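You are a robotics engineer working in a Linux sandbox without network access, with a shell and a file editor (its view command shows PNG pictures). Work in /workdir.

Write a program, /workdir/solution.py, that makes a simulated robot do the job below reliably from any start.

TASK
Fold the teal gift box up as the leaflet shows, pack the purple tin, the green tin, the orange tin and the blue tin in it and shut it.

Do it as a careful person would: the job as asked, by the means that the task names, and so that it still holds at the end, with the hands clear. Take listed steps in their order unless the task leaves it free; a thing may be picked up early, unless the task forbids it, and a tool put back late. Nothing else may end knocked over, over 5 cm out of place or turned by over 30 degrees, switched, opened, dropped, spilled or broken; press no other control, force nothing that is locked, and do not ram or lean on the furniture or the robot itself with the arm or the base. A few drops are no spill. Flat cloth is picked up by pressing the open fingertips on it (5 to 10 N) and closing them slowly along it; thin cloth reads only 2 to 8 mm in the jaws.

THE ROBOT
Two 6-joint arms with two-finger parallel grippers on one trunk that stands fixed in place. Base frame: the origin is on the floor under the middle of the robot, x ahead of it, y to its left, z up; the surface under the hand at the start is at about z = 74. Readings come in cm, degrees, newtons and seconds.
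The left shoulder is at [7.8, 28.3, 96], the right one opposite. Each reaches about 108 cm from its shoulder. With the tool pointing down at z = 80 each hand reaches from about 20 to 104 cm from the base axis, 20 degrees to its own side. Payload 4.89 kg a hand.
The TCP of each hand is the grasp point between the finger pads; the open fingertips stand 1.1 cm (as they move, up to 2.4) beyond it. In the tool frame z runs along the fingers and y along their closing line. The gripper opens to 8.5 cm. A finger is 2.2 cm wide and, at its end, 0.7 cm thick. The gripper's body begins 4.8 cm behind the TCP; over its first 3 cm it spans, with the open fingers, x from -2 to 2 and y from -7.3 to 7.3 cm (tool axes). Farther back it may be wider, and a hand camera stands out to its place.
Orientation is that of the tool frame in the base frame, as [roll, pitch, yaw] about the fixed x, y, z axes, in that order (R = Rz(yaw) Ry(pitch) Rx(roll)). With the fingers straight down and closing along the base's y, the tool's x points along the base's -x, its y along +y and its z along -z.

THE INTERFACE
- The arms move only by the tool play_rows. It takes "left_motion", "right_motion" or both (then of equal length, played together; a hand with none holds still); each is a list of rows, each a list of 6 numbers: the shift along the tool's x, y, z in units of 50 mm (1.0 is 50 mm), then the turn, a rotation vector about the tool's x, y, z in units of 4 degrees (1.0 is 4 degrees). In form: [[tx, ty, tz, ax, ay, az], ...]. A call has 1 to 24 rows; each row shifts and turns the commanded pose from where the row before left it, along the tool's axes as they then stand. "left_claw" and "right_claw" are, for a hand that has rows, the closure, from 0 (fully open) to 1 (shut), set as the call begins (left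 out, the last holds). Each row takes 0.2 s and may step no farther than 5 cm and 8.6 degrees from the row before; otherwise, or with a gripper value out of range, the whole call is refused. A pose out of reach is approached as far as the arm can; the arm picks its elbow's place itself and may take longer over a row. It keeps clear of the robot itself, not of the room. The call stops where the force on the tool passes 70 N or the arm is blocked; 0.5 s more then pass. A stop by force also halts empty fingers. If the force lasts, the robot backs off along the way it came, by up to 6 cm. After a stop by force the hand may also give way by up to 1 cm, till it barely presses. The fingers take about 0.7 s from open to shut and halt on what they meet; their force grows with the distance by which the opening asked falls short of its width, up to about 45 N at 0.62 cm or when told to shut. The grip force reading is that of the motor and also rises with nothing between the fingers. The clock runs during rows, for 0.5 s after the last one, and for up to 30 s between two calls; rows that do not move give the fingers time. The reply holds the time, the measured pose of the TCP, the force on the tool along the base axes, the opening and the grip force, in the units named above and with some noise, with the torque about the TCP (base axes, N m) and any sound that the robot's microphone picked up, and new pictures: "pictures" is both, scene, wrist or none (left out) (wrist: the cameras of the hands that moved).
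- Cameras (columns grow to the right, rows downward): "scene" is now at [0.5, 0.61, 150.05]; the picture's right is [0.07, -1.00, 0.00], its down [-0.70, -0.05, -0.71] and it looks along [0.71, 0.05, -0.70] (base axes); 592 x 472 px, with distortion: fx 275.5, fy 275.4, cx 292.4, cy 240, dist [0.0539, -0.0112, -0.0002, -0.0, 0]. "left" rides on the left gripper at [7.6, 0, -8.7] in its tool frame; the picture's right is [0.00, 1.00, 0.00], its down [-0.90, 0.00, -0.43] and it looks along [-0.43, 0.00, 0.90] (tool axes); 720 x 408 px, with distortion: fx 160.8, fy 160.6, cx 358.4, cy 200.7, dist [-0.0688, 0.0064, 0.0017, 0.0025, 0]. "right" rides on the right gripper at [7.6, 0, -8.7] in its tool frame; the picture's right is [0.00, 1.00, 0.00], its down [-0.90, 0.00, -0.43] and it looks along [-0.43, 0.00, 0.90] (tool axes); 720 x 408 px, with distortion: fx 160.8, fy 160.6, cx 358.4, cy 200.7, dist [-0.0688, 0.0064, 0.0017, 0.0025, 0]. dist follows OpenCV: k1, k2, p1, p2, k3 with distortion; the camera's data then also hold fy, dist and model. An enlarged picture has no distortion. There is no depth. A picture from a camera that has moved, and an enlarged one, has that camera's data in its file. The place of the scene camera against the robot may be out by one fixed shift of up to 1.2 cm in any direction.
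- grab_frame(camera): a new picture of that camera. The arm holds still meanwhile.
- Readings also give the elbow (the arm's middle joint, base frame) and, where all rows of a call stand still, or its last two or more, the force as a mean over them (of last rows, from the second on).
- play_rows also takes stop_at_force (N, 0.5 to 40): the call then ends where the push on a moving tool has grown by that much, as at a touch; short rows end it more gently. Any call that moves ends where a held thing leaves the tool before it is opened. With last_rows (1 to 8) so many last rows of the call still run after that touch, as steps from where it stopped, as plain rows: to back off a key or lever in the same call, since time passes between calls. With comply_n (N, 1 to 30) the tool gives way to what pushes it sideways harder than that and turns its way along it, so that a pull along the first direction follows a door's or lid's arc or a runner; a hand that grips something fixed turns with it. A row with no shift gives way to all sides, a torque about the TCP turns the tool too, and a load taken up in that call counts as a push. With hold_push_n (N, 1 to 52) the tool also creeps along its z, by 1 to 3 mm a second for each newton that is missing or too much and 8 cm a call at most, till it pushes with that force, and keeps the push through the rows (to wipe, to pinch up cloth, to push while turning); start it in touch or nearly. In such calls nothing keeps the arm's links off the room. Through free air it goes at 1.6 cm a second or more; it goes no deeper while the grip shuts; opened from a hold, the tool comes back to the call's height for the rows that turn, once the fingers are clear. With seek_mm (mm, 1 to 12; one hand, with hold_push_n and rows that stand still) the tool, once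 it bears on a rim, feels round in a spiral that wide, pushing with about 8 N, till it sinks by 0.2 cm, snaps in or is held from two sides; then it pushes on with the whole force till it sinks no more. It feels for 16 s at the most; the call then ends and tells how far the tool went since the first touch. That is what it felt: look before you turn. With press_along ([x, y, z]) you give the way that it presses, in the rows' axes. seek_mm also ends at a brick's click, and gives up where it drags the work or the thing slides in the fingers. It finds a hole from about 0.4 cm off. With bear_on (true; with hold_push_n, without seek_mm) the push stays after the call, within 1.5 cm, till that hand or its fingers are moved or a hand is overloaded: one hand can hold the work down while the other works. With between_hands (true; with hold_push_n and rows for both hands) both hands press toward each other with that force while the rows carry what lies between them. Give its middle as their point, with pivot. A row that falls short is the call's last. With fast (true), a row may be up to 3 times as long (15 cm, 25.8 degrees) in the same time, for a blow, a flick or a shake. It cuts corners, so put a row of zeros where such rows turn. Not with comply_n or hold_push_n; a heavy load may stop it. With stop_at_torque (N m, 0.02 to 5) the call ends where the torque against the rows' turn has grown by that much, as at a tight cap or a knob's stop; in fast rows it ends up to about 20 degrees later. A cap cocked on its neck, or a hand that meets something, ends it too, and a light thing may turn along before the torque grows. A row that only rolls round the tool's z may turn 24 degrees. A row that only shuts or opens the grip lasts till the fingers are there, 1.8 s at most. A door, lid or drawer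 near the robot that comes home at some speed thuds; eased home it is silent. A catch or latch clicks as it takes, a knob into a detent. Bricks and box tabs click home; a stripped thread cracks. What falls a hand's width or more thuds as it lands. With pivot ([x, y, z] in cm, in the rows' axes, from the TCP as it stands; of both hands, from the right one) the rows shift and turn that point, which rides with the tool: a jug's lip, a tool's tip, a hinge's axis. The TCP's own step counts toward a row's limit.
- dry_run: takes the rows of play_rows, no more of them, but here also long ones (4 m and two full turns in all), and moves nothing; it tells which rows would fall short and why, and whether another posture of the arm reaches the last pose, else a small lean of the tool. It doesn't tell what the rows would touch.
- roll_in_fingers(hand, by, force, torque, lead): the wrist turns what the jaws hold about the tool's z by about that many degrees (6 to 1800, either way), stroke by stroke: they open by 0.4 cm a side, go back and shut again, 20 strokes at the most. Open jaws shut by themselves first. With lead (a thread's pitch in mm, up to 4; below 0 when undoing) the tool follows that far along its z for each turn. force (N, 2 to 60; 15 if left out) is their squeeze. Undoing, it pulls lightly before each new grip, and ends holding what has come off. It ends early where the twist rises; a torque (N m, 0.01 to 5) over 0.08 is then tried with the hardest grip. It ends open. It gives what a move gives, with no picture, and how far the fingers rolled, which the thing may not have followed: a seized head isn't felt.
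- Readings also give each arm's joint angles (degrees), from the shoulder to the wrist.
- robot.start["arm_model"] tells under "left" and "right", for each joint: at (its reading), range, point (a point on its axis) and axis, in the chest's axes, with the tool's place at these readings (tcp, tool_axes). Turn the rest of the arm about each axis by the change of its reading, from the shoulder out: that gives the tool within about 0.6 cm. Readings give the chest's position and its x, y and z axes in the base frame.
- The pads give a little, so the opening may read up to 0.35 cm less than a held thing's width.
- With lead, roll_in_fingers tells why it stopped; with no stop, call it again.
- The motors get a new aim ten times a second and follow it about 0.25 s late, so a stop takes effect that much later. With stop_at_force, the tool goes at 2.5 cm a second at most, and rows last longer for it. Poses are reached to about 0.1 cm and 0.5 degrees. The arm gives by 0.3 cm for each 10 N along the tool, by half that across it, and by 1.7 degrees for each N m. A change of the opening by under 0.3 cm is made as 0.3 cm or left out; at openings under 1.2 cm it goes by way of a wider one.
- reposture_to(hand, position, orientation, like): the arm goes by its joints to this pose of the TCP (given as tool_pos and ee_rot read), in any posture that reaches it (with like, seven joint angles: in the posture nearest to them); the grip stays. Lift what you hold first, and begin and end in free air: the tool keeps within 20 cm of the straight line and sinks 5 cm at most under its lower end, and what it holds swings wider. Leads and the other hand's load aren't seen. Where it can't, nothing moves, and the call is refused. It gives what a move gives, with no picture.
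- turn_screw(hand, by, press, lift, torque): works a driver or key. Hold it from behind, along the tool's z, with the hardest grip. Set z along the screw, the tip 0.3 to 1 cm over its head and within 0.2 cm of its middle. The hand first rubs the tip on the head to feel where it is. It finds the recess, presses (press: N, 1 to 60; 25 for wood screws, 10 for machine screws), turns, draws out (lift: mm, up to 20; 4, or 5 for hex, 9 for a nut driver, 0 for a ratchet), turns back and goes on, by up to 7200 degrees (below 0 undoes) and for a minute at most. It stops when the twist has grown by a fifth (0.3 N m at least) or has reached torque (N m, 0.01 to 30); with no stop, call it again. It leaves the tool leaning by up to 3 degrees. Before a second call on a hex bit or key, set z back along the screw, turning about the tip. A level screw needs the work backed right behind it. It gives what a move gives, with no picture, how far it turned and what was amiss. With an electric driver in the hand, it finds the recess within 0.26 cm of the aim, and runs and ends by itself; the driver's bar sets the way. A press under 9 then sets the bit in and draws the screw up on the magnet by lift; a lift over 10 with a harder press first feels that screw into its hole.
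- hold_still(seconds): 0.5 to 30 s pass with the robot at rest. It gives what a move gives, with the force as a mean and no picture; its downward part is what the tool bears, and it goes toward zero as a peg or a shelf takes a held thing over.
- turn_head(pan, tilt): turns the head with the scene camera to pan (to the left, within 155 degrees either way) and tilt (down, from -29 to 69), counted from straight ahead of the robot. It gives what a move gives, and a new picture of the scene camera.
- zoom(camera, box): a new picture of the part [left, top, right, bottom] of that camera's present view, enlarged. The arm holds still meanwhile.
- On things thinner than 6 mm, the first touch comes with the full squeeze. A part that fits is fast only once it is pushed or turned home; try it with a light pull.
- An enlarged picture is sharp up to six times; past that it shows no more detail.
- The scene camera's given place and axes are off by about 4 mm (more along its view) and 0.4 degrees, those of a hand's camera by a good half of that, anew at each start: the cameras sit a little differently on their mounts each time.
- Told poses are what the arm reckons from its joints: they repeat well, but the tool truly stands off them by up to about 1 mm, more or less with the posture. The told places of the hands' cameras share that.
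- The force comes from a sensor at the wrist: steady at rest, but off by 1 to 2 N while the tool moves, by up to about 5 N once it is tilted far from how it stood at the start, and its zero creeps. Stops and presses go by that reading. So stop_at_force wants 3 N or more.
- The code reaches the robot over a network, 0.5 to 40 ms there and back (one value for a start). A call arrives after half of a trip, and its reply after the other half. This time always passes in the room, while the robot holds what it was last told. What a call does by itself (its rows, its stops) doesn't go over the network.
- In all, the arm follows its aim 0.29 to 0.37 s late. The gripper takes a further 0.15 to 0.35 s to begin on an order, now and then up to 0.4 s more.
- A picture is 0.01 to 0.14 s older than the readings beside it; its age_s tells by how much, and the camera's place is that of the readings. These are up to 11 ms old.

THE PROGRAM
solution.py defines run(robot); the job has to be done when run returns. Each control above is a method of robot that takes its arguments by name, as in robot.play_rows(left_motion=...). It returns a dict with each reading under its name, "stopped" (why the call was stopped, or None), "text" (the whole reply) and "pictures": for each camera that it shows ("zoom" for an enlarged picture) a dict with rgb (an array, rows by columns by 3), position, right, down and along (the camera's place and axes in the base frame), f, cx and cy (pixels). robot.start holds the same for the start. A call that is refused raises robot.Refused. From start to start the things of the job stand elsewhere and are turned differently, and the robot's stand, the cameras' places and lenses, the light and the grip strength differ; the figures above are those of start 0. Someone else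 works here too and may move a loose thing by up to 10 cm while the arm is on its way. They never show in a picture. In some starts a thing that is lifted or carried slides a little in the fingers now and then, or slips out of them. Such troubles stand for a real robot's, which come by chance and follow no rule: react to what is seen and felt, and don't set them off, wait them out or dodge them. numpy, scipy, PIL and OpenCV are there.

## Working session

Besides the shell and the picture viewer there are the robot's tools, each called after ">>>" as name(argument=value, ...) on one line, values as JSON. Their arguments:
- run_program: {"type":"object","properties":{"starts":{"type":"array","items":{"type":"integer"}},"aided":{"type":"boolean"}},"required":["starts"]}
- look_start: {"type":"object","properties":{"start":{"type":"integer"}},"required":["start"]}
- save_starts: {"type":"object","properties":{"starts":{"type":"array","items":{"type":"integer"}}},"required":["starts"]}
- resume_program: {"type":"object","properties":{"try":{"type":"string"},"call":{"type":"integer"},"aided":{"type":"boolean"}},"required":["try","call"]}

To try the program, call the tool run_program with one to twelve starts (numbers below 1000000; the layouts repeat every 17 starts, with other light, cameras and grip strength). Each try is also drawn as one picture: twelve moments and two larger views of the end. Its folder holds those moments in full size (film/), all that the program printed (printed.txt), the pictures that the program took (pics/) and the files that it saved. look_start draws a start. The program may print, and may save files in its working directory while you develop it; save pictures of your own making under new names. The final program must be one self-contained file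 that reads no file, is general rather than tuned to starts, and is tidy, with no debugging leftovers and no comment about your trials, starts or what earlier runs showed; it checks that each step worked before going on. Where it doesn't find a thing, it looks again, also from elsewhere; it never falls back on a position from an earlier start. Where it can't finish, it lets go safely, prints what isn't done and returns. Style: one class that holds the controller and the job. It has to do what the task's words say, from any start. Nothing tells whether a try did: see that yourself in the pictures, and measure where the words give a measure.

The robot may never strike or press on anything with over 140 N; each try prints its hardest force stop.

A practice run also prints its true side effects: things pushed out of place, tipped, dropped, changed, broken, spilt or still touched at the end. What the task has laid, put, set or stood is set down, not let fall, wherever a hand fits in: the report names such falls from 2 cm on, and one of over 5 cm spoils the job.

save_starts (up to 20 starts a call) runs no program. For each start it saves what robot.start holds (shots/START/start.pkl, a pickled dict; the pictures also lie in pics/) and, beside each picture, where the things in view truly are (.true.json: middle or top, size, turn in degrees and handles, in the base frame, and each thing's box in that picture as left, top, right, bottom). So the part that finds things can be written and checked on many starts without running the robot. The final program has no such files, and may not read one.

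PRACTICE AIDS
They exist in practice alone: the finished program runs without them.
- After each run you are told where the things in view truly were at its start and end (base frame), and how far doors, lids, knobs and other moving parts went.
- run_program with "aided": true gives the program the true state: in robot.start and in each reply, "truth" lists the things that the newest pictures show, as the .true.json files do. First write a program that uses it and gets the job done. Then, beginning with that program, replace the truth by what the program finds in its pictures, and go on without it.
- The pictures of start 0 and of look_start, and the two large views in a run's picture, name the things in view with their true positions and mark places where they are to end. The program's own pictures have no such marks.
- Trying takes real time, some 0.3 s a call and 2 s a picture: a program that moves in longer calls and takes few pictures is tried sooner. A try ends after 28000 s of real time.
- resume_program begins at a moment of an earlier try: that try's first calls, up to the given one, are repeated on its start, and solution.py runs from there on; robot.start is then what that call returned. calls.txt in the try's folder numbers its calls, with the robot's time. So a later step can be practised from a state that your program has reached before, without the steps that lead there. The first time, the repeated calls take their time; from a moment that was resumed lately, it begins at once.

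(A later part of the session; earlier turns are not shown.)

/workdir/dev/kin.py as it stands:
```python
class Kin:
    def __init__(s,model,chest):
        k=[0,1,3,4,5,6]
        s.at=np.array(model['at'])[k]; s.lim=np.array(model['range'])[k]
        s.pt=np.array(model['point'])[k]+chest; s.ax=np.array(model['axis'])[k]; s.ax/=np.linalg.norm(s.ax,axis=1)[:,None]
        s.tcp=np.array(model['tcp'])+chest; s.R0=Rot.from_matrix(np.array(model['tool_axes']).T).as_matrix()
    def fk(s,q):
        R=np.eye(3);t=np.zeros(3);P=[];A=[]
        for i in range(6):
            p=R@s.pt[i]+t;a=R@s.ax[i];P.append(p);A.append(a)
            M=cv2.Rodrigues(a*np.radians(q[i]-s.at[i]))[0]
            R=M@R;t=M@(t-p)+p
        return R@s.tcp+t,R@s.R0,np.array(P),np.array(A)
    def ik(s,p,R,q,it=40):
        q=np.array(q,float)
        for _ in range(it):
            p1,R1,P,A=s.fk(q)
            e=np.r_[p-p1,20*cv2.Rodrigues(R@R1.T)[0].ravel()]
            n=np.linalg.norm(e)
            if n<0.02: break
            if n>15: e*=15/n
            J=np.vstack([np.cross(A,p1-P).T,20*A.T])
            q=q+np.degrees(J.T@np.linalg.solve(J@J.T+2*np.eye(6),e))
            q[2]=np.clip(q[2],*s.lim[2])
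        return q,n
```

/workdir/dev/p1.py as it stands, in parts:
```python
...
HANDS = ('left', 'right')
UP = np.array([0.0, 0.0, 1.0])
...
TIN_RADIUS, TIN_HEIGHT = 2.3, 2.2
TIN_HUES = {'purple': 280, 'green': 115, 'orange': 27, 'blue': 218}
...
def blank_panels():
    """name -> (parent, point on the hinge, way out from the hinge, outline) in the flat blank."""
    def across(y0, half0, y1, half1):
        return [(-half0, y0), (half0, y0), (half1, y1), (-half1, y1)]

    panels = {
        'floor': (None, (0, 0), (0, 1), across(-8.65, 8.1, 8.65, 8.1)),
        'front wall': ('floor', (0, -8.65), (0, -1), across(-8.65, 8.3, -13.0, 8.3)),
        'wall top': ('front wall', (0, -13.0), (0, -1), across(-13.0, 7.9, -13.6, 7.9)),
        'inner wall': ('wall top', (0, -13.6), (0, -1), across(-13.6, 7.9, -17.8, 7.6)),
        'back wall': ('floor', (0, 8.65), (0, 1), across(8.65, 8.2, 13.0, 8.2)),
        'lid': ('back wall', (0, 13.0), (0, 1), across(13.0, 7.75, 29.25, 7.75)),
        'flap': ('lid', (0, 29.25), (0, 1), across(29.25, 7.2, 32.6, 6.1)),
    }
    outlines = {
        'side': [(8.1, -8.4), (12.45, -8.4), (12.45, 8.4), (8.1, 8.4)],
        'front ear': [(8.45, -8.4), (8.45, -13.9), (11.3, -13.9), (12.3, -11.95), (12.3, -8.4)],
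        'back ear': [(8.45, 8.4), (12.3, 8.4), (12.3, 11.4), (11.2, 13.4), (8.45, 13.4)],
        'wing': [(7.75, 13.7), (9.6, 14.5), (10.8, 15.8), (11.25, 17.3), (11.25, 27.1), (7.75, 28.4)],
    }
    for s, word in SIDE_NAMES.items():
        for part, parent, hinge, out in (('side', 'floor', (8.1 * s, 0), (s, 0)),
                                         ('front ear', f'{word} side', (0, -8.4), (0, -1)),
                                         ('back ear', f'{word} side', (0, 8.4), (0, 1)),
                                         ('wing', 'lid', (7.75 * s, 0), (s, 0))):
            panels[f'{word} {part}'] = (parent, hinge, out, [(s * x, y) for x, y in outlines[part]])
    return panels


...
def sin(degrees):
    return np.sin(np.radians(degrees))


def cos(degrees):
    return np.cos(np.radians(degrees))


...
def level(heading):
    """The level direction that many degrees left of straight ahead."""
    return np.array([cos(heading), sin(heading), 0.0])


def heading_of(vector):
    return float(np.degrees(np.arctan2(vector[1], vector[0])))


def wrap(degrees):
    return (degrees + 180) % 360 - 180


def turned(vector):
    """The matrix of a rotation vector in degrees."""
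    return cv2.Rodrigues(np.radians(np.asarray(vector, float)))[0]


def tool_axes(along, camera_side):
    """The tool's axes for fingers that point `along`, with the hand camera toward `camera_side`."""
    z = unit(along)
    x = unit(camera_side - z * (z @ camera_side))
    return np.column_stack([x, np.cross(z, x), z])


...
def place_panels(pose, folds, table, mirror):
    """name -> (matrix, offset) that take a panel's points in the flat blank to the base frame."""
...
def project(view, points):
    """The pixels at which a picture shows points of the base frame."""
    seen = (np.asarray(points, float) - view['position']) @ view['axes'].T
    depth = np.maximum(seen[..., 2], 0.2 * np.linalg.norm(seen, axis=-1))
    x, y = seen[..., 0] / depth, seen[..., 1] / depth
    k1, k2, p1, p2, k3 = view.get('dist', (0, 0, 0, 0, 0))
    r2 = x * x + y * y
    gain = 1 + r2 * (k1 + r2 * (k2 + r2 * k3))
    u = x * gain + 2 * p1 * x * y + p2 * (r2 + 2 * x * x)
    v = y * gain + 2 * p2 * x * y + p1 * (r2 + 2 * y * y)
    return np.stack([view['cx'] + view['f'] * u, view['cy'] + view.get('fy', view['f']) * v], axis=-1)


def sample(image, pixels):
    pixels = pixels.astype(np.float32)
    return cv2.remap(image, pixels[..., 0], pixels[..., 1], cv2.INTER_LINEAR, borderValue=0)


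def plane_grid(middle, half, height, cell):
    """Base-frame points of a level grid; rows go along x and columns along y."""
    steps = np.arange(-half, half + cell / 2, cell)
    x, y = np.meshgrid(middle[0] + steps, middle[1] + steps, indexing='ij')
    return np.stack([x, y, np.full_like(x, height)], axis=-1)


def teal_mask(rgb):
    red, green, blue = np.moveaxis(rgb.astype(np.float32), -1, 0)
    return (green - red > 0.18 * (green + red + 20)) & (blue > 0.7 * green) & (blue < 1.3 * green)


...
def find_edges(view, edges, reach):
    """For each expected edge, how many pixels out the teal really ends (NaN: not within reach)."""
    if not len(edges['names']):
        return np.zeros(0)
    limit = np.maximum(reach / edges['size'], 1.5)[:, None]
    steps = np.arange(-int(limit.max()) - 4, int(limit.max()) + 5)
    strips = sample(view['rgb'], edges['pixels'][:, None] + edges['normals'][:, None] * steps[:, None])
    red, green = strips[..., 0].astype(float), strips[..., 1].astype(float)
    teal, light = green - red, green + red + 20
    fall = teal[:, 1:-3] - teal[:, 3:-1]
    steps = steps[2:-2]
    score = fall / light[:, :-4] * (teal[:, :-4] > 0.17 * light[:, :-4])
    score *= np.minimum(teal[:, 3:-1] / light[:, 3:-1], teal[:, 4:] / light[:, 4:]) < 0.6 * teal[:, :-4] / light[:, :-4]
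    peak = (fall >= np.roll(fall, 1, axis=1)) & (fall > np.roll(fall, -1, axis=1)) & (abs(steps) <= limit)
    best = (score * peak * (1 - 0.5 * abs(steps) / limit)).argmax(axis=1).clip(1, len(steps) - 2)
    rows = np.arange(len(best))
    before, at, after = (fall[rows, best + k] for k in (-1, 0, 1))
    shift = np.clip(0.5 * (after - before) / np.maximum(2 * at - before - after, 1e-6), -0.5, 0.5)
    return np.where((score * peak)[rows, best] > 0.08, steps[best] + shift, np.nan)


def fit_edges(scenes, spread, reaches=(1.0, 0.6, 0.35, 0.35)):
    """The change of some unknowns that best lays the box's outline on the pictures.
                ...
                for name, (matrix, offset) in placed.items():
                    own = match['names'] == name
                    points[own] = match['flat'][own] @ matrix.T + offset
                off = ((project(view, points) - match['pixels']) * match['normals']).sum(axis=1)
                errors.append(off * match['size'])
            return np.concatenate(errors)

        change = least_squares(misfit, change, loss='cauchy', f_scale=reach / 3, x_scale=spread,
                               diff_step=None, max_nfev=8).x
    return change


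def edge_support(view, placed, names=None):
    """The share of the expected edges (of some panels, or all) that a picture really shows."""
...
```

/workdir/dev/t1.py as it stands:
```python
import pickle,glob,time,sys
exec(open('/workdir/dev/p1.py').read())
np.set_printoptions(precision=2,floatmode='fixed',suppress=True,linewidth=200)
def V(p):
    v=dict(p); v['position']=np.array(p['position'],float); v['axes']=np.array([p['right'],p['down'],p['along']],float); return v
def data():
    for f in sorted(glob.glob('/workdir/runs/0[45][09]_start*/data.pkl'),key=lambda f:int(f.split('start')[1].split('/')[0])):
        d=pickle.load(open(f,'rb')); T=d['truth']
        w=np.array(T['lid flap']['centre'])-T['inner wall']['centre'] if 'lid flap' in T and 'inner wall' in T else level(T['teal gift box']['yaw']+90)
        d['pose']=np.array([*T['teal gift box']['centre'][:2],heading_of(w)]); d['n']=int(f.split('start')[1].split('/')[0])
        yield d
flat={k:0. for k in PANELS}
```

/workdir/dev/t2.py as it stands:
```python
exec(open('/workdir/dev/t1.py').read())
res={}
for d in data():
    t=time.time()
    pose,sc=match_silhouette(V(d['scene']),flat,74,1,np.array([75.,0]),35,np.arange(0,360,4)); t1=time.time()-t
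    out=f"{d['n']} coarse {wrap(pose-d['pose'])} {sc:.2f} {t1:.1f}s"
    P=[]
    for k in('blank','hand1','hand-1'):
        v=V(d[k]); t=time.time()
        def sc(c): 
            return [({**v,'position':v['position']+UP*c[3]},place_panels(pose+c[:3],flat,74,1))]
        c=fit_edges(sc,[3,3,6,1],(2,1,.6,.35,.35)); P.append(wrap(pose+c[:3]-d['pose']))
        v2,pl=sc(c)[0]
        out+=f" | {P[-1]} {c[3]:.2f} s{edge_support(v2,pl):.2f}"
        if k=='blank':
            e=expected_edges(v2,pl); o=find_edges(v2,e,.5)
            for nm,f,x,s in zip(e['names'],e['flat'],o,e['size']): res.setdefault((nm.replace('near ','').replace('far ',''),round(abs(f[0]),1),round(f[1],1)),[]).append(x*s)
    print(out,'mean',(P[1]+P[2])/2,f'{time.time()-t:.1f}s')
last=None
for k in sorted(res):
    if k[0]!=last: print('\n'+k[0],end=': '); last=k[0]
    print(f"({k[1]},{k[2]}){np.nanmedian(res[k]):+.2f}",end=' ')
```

View /workdir/pics/a.png

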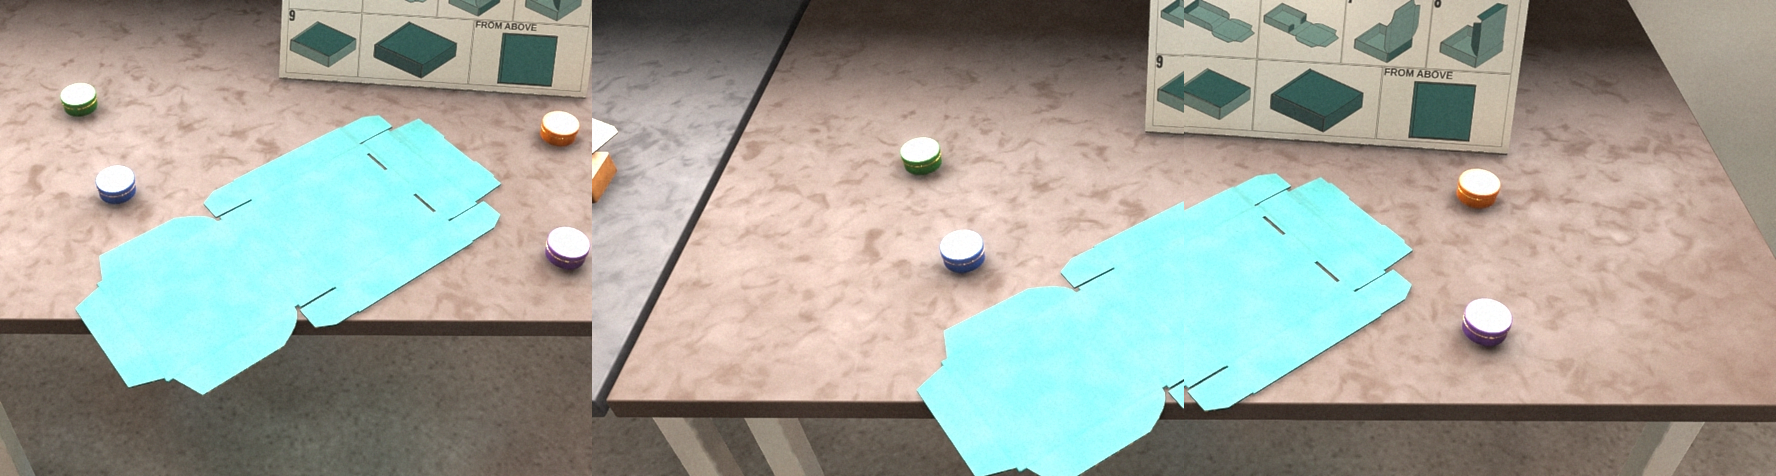

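```bash
cd /workdir; python3 - <<'E'
s=open('dev/p1.py').read()
s=s.replace('''def teal_mask(rgb):
    red, green, blue = np.moveaxis(rgb.astype(np.float32), -1, 0)
    return (green - red > 0.18 * (green + red + 20)) & (blue > 0.7 * green) & (blue < 1.3 * green)
''','''def teal_and_light(rgb):
    """How far green exceeds red (made up for where it is overexposed), and the brightness."""
    red, green = rgb[..., 0].astype(np.float32), rgb[..., 1].astype(np.float32)
    green = np.where((green > 249) & (red < 228), np.maximum(green, 1.55 * red), green)
    return green - red, green + red + 20


def teal_mask(rgb):
    teal, light = teal_and_light(rgb)
    return (teal > 0.13 * light) & (rgb[..., 2] > 0.7 * rgb[..., 1]) & (rgb[..., 2] < 1.2 * rgb[..., 1])
''')
s=s.replace('''    red, green = strips[..., 0].astype(float), strips[..., 1].astype(float)
    teal, light = green - red, green + red + 20
''','''    teal, light = teal_and_light(strips)
''')
s=s.replace('''    score = fall / light[:, :-4] * (teal[:, :-4] > 0.17 * light[:, :-4])
    score *= np.minimum(teal[:, 3:-1] / light[:, 3:-1], teal[:, 4:] / light[:, 4:]) < 0.6 * teal[:, :-4] / light[:, :-4]
''','''    purity = teal / light
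    ends = (purity[:, :-4] > 0.13) & (np.minimum(purity[:, 3:-1], purity[:, 4:]) < 0.6 * purity[:, :-4])
    score = ends * fall / light[:, :-4]
''')
s=s.replace("[rows, best] > 0.08","[rows, best] > 0.06")
s=s.replace("[(7.75, 13.7), (9.6, 14.5), (10.8, 15.8), (11.25, 17.3), (11.25, 27.1), (7.75, 28.4)]","[(7.75, 13.45), (9.2, 14.2), (10.3, 15.55), (11.2, 17.35), (11.2, 27.1), (7.75, 28.5)]")
s=s.replace("(12.3, 11.4), (11.2, 13.4), (8.45, 13.4)","(12.3, 11.35), (11.2, 13.3), (8.45, 13.3)")
s=s.replace("across(29.25, 7.2, 32.6, 6.1)","across(29.25, 7.2, 32.65, 6.1)")
s=s.replace('''                               diff_step=None, max_nfev=8).x''','''                               max_nfev=8).x''')
s+='''

def find_table_edge(view, middle, table):
    """The table's front edge near a point on it: (level direction onto the table, offset along it)."""
    light = np.log(view['rgb'].astype(np.float32).mean(axis=2) + 10)
    teal = cv2.dilate(teal_mask(view['rgb']).astype(np.float32), np.ones((3, 3)))
    backs, runs = np.arange(7, 36, 0.2), np.arange(-44, 44.1, 1.0)

    def contrast(heading):
        points = (np.array([*middle[:2], table]) - backs[:, None, None] * level(heading)
                  + runs[None, :, None] * level(heading + 90))
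        pixels = project(view, points)
        seen, hidden = sample(light, pixels), sample(teal, pixels) > 0
        steps = np.clip(seen[:-8] - seen[8:], -0.3, 0.8) * ~(hidden[:-8] | hidden[8:])
        scores = steps.mean(axis=1)
        top = max(0, scores.argmax() - 4)
        weights = np.maximum(scores[top:top + 9] - 0.7 * scores.max(), 0) + 1e-9
        return scores.max(), heading, np.average(backs[4:-4][top:top + 9], weights=weights)

    rough = max(contrast(heading) for heading in np.arange(-66, 67, 1.5))[1]
    score, heading, back = max(contrast(rough + more) for more in np.arange(-1.5, 1.6, 0.25))
    if score < 0.1:
        return None
    return level(heading), level(heading)[:2] @ middle[:2] - back


def colour_mask(rgb, colour):
    hue, saturation, value = np.moveaxis(cv2.cvtColor(rgb.astype(np.float32) / 255, cv2.COLOR_RGB2HSV), -1, 0)
    width, least = {'orange': (15, 0.58), 'blue': (20, 0.38)}.get(colour, (32, 0.27))
    return ((abs(wrap(hue - TIN_HUES[colour])) < width) & (saturation > least) & (value > 0.08)).astype(np.float32)


def find_tin(view, colour, ground, middle, half):
    """Where a tin stands at height `ground`, within `half` of a point: (place, how well it matches)."""
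    top, eye, cell = ground + TIN_HEIGHT, view['position'], 0.125
    mask = colour_mask(view['rgb'], colour)
    grid = plane_grid(middle, half, top, 0.4)
    amount = cv2.blur(sample(mask, project(view, grid)), (11, 11))
    best = (None, 0.0)
    for _ in range(4):
        if amount.max() < 0.06:
            break
        spot = grid[np.unravel_index(amount.argmax(), amount.shape)]
        amount[np.linalg.norm(grid - spot, axis=-1) < 4.5] = 0
        pixels = project(view, plane_grid(spot, 9, top, cell))
        coloured, grey = sample(mask, pixels), sample(view['rgb'], pixels).min(axis=2).astype(np.float32)
        around = np.median(grey)
        white = np.clip((grey - around) / max(grey.max() - around, 20), 0, 1)
        offsets = plane_grid((0, 0), 6, 0, cell)[..., :2]
        foot = (eye - spot)[:2] * TIN_HEIGHT / (eye[2] - ground)
        from_top = np.linalg.norm(offsets, axis=-1)
        from_body = np.min([np.linalg.norm(offsets - foot * s, axis=-1) for s in np.linspace(0, 1, 7)], axis=0)
        label, body = from_top < 1.5, (from_body < TIN_RADIUS) & (from_top > 1.9)
        outside = (from_body > TIN_RADIUS + 0.1) & (from_body < TIN_RADIUS + 1.0)

        def mean(image, part):
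            return cv2.matchTemplate(image, (part / part.sum()).astype(np.float32), cv2.TM_CCORR)

        scores = (mean(np.maximum(coloured, white * 0.5), body) + 0.5 * mean(white - coloured, label)
                  - mean(coloured + 0.5 * white, outside)) / 1.5
        scores *= np.minimum(1, mean(coloured, body) / 0.25)
        if scores.max() > best[1]:
            row, column = np.unravel_index(scores.argmax(), scores.shape)
            best = (np.array([spot[0] - 3 + row * cell, spot[1] - 3 + column * cell, ground]), float(scores.max()))
    return best
'''
open('dev/p1.py','w').write(s)
E
cat > dev/t4.py <<'E'
exec(open('/workdir/dev/t1.py').read())
for d in data():
    pose=d['pose']; v=V(d['blank'])
    def cor(v,c):
        T=turned(c[3:]); return {**v,'position':v['position']+c[:3],'axes':v['axes']@T.T}
    pl=place_panels(pose,flat,74,1)
    c=fit_edges(lambda c:[(cor(v,c),pl)],[1,1,1,.4,.4,.4],(3,2,1,.6,.35,.35))
    t=time.time(); e=find_table_edge(cor(V(d['scene']),c),pose,74)
    out=f"{d['n']} cor{c} s{edge_support(cor(v,c),pl):.2f} edge {heading_of(e[0]):.1f} {e[1]:.1f} {time.time()-t:.1f}s\n   "
    for col in TIN_HUES:
        if col+' tin' not in d['truth']: continue
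        tr=np.array(d['truth'][col+' tin']['centre'])
        r=[find_tin(cor(V(d[k]),c),col,74,np.array([75.,0]),65) for k in('scene','L','R')]
        b=max(r[1:],key=lambda x:x[1]); h=find_tin(V(d[col]),col,74,tr,14)
        f=lambda x:'None' if x[0] is None else f"{(x[0]-tr)[:2]}{x[1]:.2f}"
        out+=f" {col[0]} {f(r[0])} {f(b)}/{min(r[1][1],r[2][1]):.2f} h{f(h)}"
    print(out)
E
python3 dev/t4.py; python3 dev/t2.py 2>&1 | head -15 | cut -c1-200 | awk -F'|' '{print $1,$2,$4}'
```

```text
0 cor[-0.23 -0.83 -0.53 -0.29  0.07 -0.23] s0.94 edge 0.5 55.8 0.1s
    p [-0.80 -0.20]0.09 [0.03 0.08]0.67/0.00 h[-0.20  0.38]0.45 g [ 0.20 -0.15]0.69 [ 0.18 -0.27]0.77/0.02 h[-0.20 -0.12]0.56 o [-0.30  0.03]0.59 [0.00 0.03]0.76/0.00 h[-0.60  0.13]0.57 b [0.00 0.18]0.44 [ 0.15 -0.20]0.66/0.00 h[-0.60 -0.15]0.54
1 cor[-0.52 -0.20 -0.21  0.16  0.13  0.06] s0.98 edge 0.0 60.6 0.1s
    p None [-0.02  0.05]0.64/0.00 h[-0.20  0.13]0.54 g [0.50 0.03]0.48 [ 0.28 -0.05]0.67/0.00 h[-0.60  0.38]0.59 o [0.18 0.08]0.62 [-0.17  0.18]0.79/0.00 h[-0.20  0.13]0.63 b [-0.70  0.20]0.15 [ 0.10 -0.20]0.65/0.00 h[-1.00  0.25]0.52
2 cor[ 1.68  0.25 -1.17 -0.22 -0.13  0.35] s0.94 edge 0.8 55.7 0.1s
    p [0.00 0.08]0.55 [ 0.15 -0.05]0.71/0.00 h[-0.20 -0.12]0.64 g [-0.07 -0.05]0.68 [-0.10 -0.17]0.73/0.00 h[-1.00 -0.02]0.55 o [ 0.30 -0.07]0.63 [0.05 0.03]0.74/0.32 h[-0.60  0.00]0.60 b [-63.75 -90.07]0.52 [-0.02 -0.12]0.68/0.00 h[-1.40 -0.52]0.21
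4 cor[-0.22 -0.33 -0.37 -0.14 -0.04  0.03] s0.94 edge 0.5 55.6 0.1s
    p [-0.50  0.03]0.12 [0.23 0.03]0.63/0.00 h[-0.60 -0.27]0.50 g [0.00 0.00]0.43 [ 0.05 -0.10]0.65/0.00 h[-0.60 -0.15]0.50 o [0.00 0.13]0.59 [0.03 0.00]0.75/0.00 h[-0.60 -0.27]0.62 b None [ 0.28 -0.10]0.62/0.00 h[-1.00  0.45]0.12
5 cor[ 0.07  0.16 -0.52  0.28 -0.11  0.01] s0.95 edge 0.0 55.5 0.1s
    p [-0.12  0.08]0.48 [-0.35  0.08]0.60/0.00 h[-1.00  0.10]0.49 g [-0.20 -0.02]0.20 [-0.02 -0.20]0.65/0.00 h[-0.20 -0.12]0.55 o [0.28 0.03]0.62 [0.05 0.13]0.76/0.37 h[-1.00  0.13]0.55 b None [ 0.10 -0.25]0.62/0.00 h[-1.00  0.45]0.21
6 cor[ 0.49  0.07  0.20  0.16 -0.23  0.03] s0.94 edge 0.2 60.5 0.1s
    p None [0.30 0.05]0.58/0.00 hNone g [ 51.93 -65.42]0.16 [-0.07 -0.22]0.67/0.09 h[-0.60 -0.27]0.51 o [0.10 0.15]0.66 [0.15 0.03]0.77/0.00 h[-0.60  0.00]0.61 b None [ 0.00 -0.17]0.59/0.00 hNone
7 cor[-0.26 -0.12 -0.03 -0.27  0.30  0.01] s0.94 edge 0.2 55.7 0.1s
    p [0.20 0.00]0.47 [0.23 0.00]0.59/0.00 h[-1.40 -0.92]0.14 g [ 0.03 -0.10]0.64 [-0.25 -0.10]0.68/0.04 h[-0.60 -0.15]0.63 o [0.00 0.28]0.69 [0.00 0.00]0.76/0.00 h[-0.60  0.00]0.68 b [-2.00  1.35]0.09 [-0.25 -0.12]0.68/0.00 h[-1.40  0.33]0.34
8 cor[-0.35 -1.39 -0.57 -0.46 -0.08  1.10] s0.96 edge 1.0 55.5 0.1s
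    p [0.68 0.10]0.26 [ 0.30 -0.02]0.60/0.00 h[-0.20  0.00]0.54 g [ 0.10 -0.07]0.34 [-0.15 -0.20]0.64/0.00 h[-0.20  0.13]0.63 o [-0.10  0.33]0.63 [0.05 0.20]0.76/0.33 h[-0.20  0.00]0.67 b None [-0.50 -0.10]0.59/0.00 h[-0.20  0.00]0.54
9 cor[-0.06  0.79  0.16 -0.46  0.08 -0.28] s0.96 edge 0.5 55.8 0.1s
    p None [0.28 0.08]0.30/0.00 h[-0.60  0.00]0.41 g [ 38.50 -42.77]0.24 [ 0.10 -0.02]0.62/0.18 h[-0.20 -0.12]0.53 o [65.00 -1.57]0.28 [-0.02  0.20]0.76/0.06 h[-0.60  0.00]0.62 b None [-0.50 -0.05]0.51/0.00 h[-1.00  0.48]0.21
11 cor[ 0.17  0.38 -0.02  0.21  0.27 -0.09] s0.94 edge 0.0 60.5 0.1s
    p [0.00 0.10]0.22 [0.20 0.10]0.58/0.00 h[-0.20  0.13]0.41 g [0.48 0.05]0.61 [-0.05 -0.22]0.68/0.00 h[-0.20 -0.12]0.62 o [0.38 0.10]0.67 [ 0.15 -0.02]0.74/0.00 h[-0.60  0.13]0.63 b [ 0.20 -0.10]0.19 [ 0.10 -0.22]0.64/0.00 h[-1.00  0.48]0.23
12 cor[-0.65  0.02 -0.43  0.10 -0.46  0.52] s0.94 edge -0.2 60.8 0.1s
    p [ 0.40 -0.02]0.59 [-0.05 -0.02]0.69/0.00 h[-0.60 -0.15]0.53 g [-0.10 -0.02]0.60 [-0.07 -0.27]0.71/0.00 h[-0.20  0.00]0.52 o [-0.60  0.25]0.59 [-0.02 -0.02]0.77/0.34 h[-1.00 -0.15]0.48 b [-58.30 -73.62]0.35 [ 0.05 -0.12]0.66/0.00 h[-1.00  0.60]0.11
14 cor[-0.15 -0.28 -0.32  0.18 -0.16  0.10] s0.93 edge -0.2 55.7 0.1s
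    p [-0.40  0.38]0.61 [-0.10  0.10]0.76/0.00 h[-0.12 -0.12]0.71 g [ 0.03 -0.02]0.71 [ 0.00 -0.17]0.80/0.00 h[-0.60  0.13]0.66 o [-0.22 -0.27]0.56 [0.08 0.05]0.77/0.00 h[-0.30  0.00]0.67 b [0.30 0.20]0.58 [ 0.03 -0.05]0.66/0.00 h[-0.60  0.13]0.60
15 cor[-0.95 -0.87  0.53  0.35 -0.05  0.56] s0.96 edge 0.2 55.5 0.1s
    p None [0.10 0.00]0.66/0.00 h[-0.60 -0.27]0.35 g [0.00 0.08]0.54 [ 0.15 -0.02]0.68/0.00 h[-0.60  0.13]0.58 o [-0.70  0.08]0.47 [0.13 0.05]0.76/0.00 h[-0.20 -0.27]0.66 b None [0.20 0.00]0.61/0.00 h[-1.40  0.83]0.10
16 cor[-0.02 -0.84 -0.57 -0.15  0.61  0.38] s0.98 edge -44.5 26.4 0.1s
    p [-0.10 -0.07]0.53 [ 0.18 -0.10]0.65/0.00 h[-0.20  0.28]0.57 g [-0.20  0.23]0.72 [-0.20  0.08]0.81/0.00 h[-0.15  0.00]0.62 o [ 0.10 -0.05]0.57 [ 0.30 -0.05]0.71/0.00 h[-0.20  0.40]0.68 b [-94.15 -82.85]0.28 [-0.30  0.23]0.67/0.00 h[-0.60 -0.12]0.54
/workdir/dev/t2.py:22: RuntimeWarning: All-NaN slice encountered  
  print(f"({k[1]},{k[2]}){np.nanmedian(res[k]):+.2f}",end=' ')  
0 coarse [1.10 1.70 0.76] 0.95 0.3s   [ 0.19  1.52 -0.01] -0.78 s0.96   [ 0.18 -0.09 -0.10] -0.16 s0.65 mean [-0.03  0.19 -0.08] 0.1s
1 coarse [1.40 0.20 2.00] 0.93 0.2s   [ 0.60 -0.10  0.08] -0.49 s0.95   [-0.15  0.25  0.20] -0.31 s0.69 mean [-0.04  0.16  0.13] 0.1s
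2 coarse [-0.50 -0.20  0.00] 0.95 0.2s   [-1.88 -0.37 -0.48] -0.96 s0.94   [ 0.09 -0.28 -0.35] -0.66 s0.65 mean [ 0.04  0.09 -0.33] 0.1s
4 coarse [ 0.70  0.70 -0.78] 0.95 0.2s   [ 0.17  0.48 -0.16] -0.29 s0.95   [ 0.39 -0.03  0.25] 0.20 s0.56 mean [-0.04  0.08  0.23] 0.1s
5 coarse [ 0.50 -0.20  1.08] 0.95 0.2s   [-0.18 -0.54  0.15] -0.39 s0.94   [-0.03 -0.20 -0.01] 0.17 s0.66 mean [ 0.04  0.06 -0.00] 0.1s
6 coarse [-0.90 -0.50  2.00] 0.93 0.2s   [-0.67 -0.35  0.14] 0.61 s0.94   [-0.11 -0.05 -0.48] -0.10 s0.64 mean [-0.03 -0.02 -0.47] 0.1s
7 coarse [ 1.40  0.90 -2.00] 0.93 0.2s   [ 0.42  0.48 -0.22] -0.74 s0.93   [ 0.30 -0.12 -0.41] -0.18 s0.71 mean [ 0.00  0.15 -0.38] 0.1s
8 coarse [0.80 0.40 0.00] 0.94 0.2s   [ 0.02  0.46 -1.48] -0.31 s0.98   [ 0.01 -0.02 -0.52] -0.46 s0.67 mean [-0.10  0.13 -0.51] 0.1s
9 coarse [ 0.70  0.20 -2.01] 0.93 0.3s   [ 0.18  0.23 -0.12] 0.06 s0.95   [ 0.09 -0.15 -0.08] 0.02 s0.81 mean [-0.02 -0.04 -0.09] 0.1s
11 coarse [ 0.50 -0.50 -0.48] 0.96 0.2s   [ 0.10 -0.56  0.32] -0.55 s0.96   [-0.09 -0.06 -0.05] 0.01 s0.61 mean [-0.02  0.08 -0.04] 0.1s
12 coarse [-0.40 -0.90 -0.28] 0.94 0.2s   [-0.01 -0.88 -0.40] 0.31 s0.93   [ 0.28 -0.25 -0.14] -0.36 s0.61 mean [ 0.10  0.05 -0.13] 0.1s
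14 coarse [0.30 0.20 0.70] 0.96 0.2s   [-0.01 -0.12  0.06] -0.04 s0.93   [-0.03  0.12 -0.13] 0.31 s0.81 mean [ 0.02  0.08 -0.14] 0.1s
15 coarse [0.40 0.20 1.28] 0.94 0.2s   [ 0.86 -0.29 -0.40] 0.60 s0.94   [ 0.30 -0.11 -0.34] -0.23 s0.69 mean [-0.03 -0.02 -0.33] 0.1s
```

```bash
cd /workdir; python3 - <<'E'
s=open('dev/p1.py').read()
s=s.replace("plane_grid(spot, 9, top, cell)","plane_grid(spot, 11, top, cell)").replace("spot[0] - 3 + row * cell, spot[1] - 3 + column * cell","spot[0] - 5 + row * cell, spot[1] - 5 + column * cell")
open('dev/p1.py','w').write(s)
E
python3 dev/t4.py | grep -v cor | sed 's/ h/\nH/g' | grep '^H' | cut -c1-22 | tr '\n' ' '
cat > dev/t5.py <<'E'
exec(open('/workdir/dev/t1.py').read())
Rot=Rotation
exec(open('/workdir/dev/kin.py').read())
s=pickle.load(open('/workdir/shots/0/start.pkl','rb'))
K={h:Kin(s['arm_model'][h],np.array([0,0,96.])) for h in HANDS}
def test(cx,cy,head,mir):
    ey=level(head); ex=mir*np.cross(ey,UP); B=np.column_stack([ex,ey,UP]); C=np.array([cx,cy,74.])
    F,Kh=('right','left') if mir>0 else ('left','right')
    X,Y,Z=np.eye(3); out=''
    for nm,h,p,z,cam in(('farcrack',F,(14.6,-.5,0),-Z,-Y),('farside',F,(14.6,-2.5,5),-Z,-X),('farFear',F,(11.2,-12.4,6),-Z,-X),('farFear2',F,(9,-12.4,1.2),-Z*cos(13)-X*sin(13),-X),
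        ('farBear',Kh,(11.2,12.4,6),-Z,-X),('farBear2',Kh,(5,9,1.2),-Z*cos(13)+Y*sin(13)*-1,-X),('farwing',Kh,(13.5,23,6),-Z,Y),('holdK',Kh,(0,4.5,0),-Z*cos(35)-Y*sin(35),Y),('holdF',F,(0,17.5,0),-Z*cos(30)+Y*sin(30),-Y),
        ('tinK',Kh,(3,-3,6),-Z,-X),('tinF',F,(3,3,6),-Z,-X),('lidK',Kh,(-2,-2,5),-Z*cos(35)-Y*sin(35),Y),('front',F,(0,-21,5),-Z,-X),('flap',Kh,(0,35,5),-Z,Y)):
        R=tool_axes(B@z,B@cam); q,e=K[h].ik(C+B@p-R[:,2]*2.36,R,K[h].at,200)
        out+=f" {nm} {q[2]:.0f}/{q[5]:.0f}"+(f"!{e:.1f}" if e>.1 else '')
    print(cx,cy,head,out)
for c in((75,-6),(75,-3),(75,-9),(70,-6)): test(*c,90,1)
test(75,6,-90,-1)
for y in(6,0,12): test((26.4+14.5)/cos(44.5)+y*np.tan(np.radians(44.5)),y,-134.5,-1)
E
python3 dev/t5.py
```

```text
H[0.18 0.25]0.48 g [ 0 H[-0.20 -0.12]0.56 o [ H[0.15 0.13]0.66 b [0. H[-0.22 -0.15]0.56 H[0.30 0.13]0.61 g [0. H[-0.47  0.38]0.59 o [ H[0.30 0.13]0.70 b [ 0 H[-0.50  0.25]0.57 H[-0.07 -0.12]0.64 g [ H[-0.62 -0.15]0.58 o [ H[-0.10  0.00]0.64 b [ H[-0.65  0.23]0.33 H[ 0.03 -0.27]0.56 g [ H[ 0.03 -0.15]0.54 o [ H[-0.10 -0.27]0.63 b N H[ 0.00 -0.05]0.22 H[-0.37 -0.15]0.53 g [ H[-0.07 -0.12]0.56 o [ H[-0.25  0.13]0.62 b N H[-0.12 -0.05]0.37 HNone g [ 34.28 -58.22 H[-0.35 -0.27]0.53 o [ H[0.03 0.00]0.66 b Non HNone H[-0.27  0.08]0.33 g [ H[-0.35 -0.15]0.65 o [ H[-0.35  0.00]0.70 b [ H[-0.52 -0.17]0.52 H[0.18 0.13]0.57 g [ 0 H[0.05 0.00]0.65 o [0. H[0.05 0.00]0.68 b Non H[0.05 0.00]0.57 H[-0.10  0.00]0.47 g [ H[-0.07 -0.12]0.54 o [ H[-0.10  0.00]0.66 b N H[ 0.00 -0.02]0.39 H[0.18 0.13]0.42 g [0. H[-0.20 -0.12]0.61 o [ H[-0.10  0.00]0.66 b [ H[-0.12 -0.02]0.42 H[ 0.03 -0.15]0.60 g [ H[0.18 0.00]0.56 o [0. H[ 0.00 -0.15]0.67 b [ H[ 0.13 -0.02]0.23 H[-0.12 -0.12]0.71 g [ H[-0.22  0.13]0.69 o [ H[-0.30  0.00]0.67 b [ H[-0.10  0.25]0.64 H[ 0.15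 -0.27]0.52 g [ H[-0.10  0.13]0.62 o [ H[ 0.18 -0.40]0.69 b N H[-0.15  0.08]0.26 H[0.05 0.28]0.59 g [-0 H[-0.15  0.00]0.62 o [ H[0.05 0.40]0.69 b [-9 H[-0.10  0.00]0.56 75 -6 90  farcrack 24/-75 farside 26/13 farFear 53/7 farFear2 40/7 farBear 37/15 farBear2 62/15 farwing 44/-82 holdK 78/-76 holdF 65/-67 tinK 35/27 tinF 58/19 lidK 76/-69 front 85/1 flap 86/-90
75 -3 90  farcrack 13/-74 farside 17/15 farFear 50/9 farFear2 36/9 farBear 42/13 farBear2 65/13 farwing 47/-84 holdK 81/-78 holdF 61/-64 tinK 42/25 tinF 53/21 lidK 79/-72 front 84/4 flap 87/-93
75 -9 90  farcrack 31/-77 farside 32/11 farFear 55/5 farFear2 43/5 farBear 31/17 farBear2 58/17 farwing 40/-80 holdK 75/-73 holdF 69/-69 tinK 25/28 tinF 62/17 lidK 72/-67 front 87/-1 flap 85/-88
70 -6 90  farcrack 46/-75 farside 47/14 farFear 66/8 farFear2 57/7 farBear 54/16 farBear2 74/16 farwing 59/-82 holdK 88/-75 holdF 75/-65 tinK 51/28 tinF 69/20 lidK 85/-68 front 95/1 flap 96/-90
75 6 -90  farcrack 24/-75 farside 26/13 farFear 53/7 farFear2 40/7 farBear 37/15 farBear2 62/15 farwing 43/-82 holdK 78/-76 holdF 65/-67 tinK 35/27 tinF 58/19 lidK 76/-69 front 85/1 flap 86/-90
63.239295032043884 6 -134.5  farcrack 59/-110 farside 57/-21 farFear 58/-29 farFear2 47/-27 farBear 97/62 farBear2 106/66 farwing 113/-36 holdK 113/-18 holdF 94/-113 tinK 68/73 tinF 86/-20 lidK 102/-14 front 76/-39 flap 138/-30
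57.34311145334974 0 -134.5  farcrack 62/-104 farside 60/-16 farFear 65/-23 farFear2 55/-22 farBear 111/57 farBear2 120/62 farwing 126/-42 holdK 127/-21 holdF 96/-105 tinK 87/71 tinF 88/-14 lidK 117/-17 front 84/-33 flap 150/-38
69.13547861073802 12 -134.5  farcrack 53/-115 farside 50/-27 farFear 48/-34 farFear2 35/-32 farBear 81/65 farBear2 90/69 farwing 99/-31 holdK 97/-15 holdF 90/-120 tinK 43/74 tinF 82/-27 lidK 85/-13 front 65/-43 flap 125/-25
```

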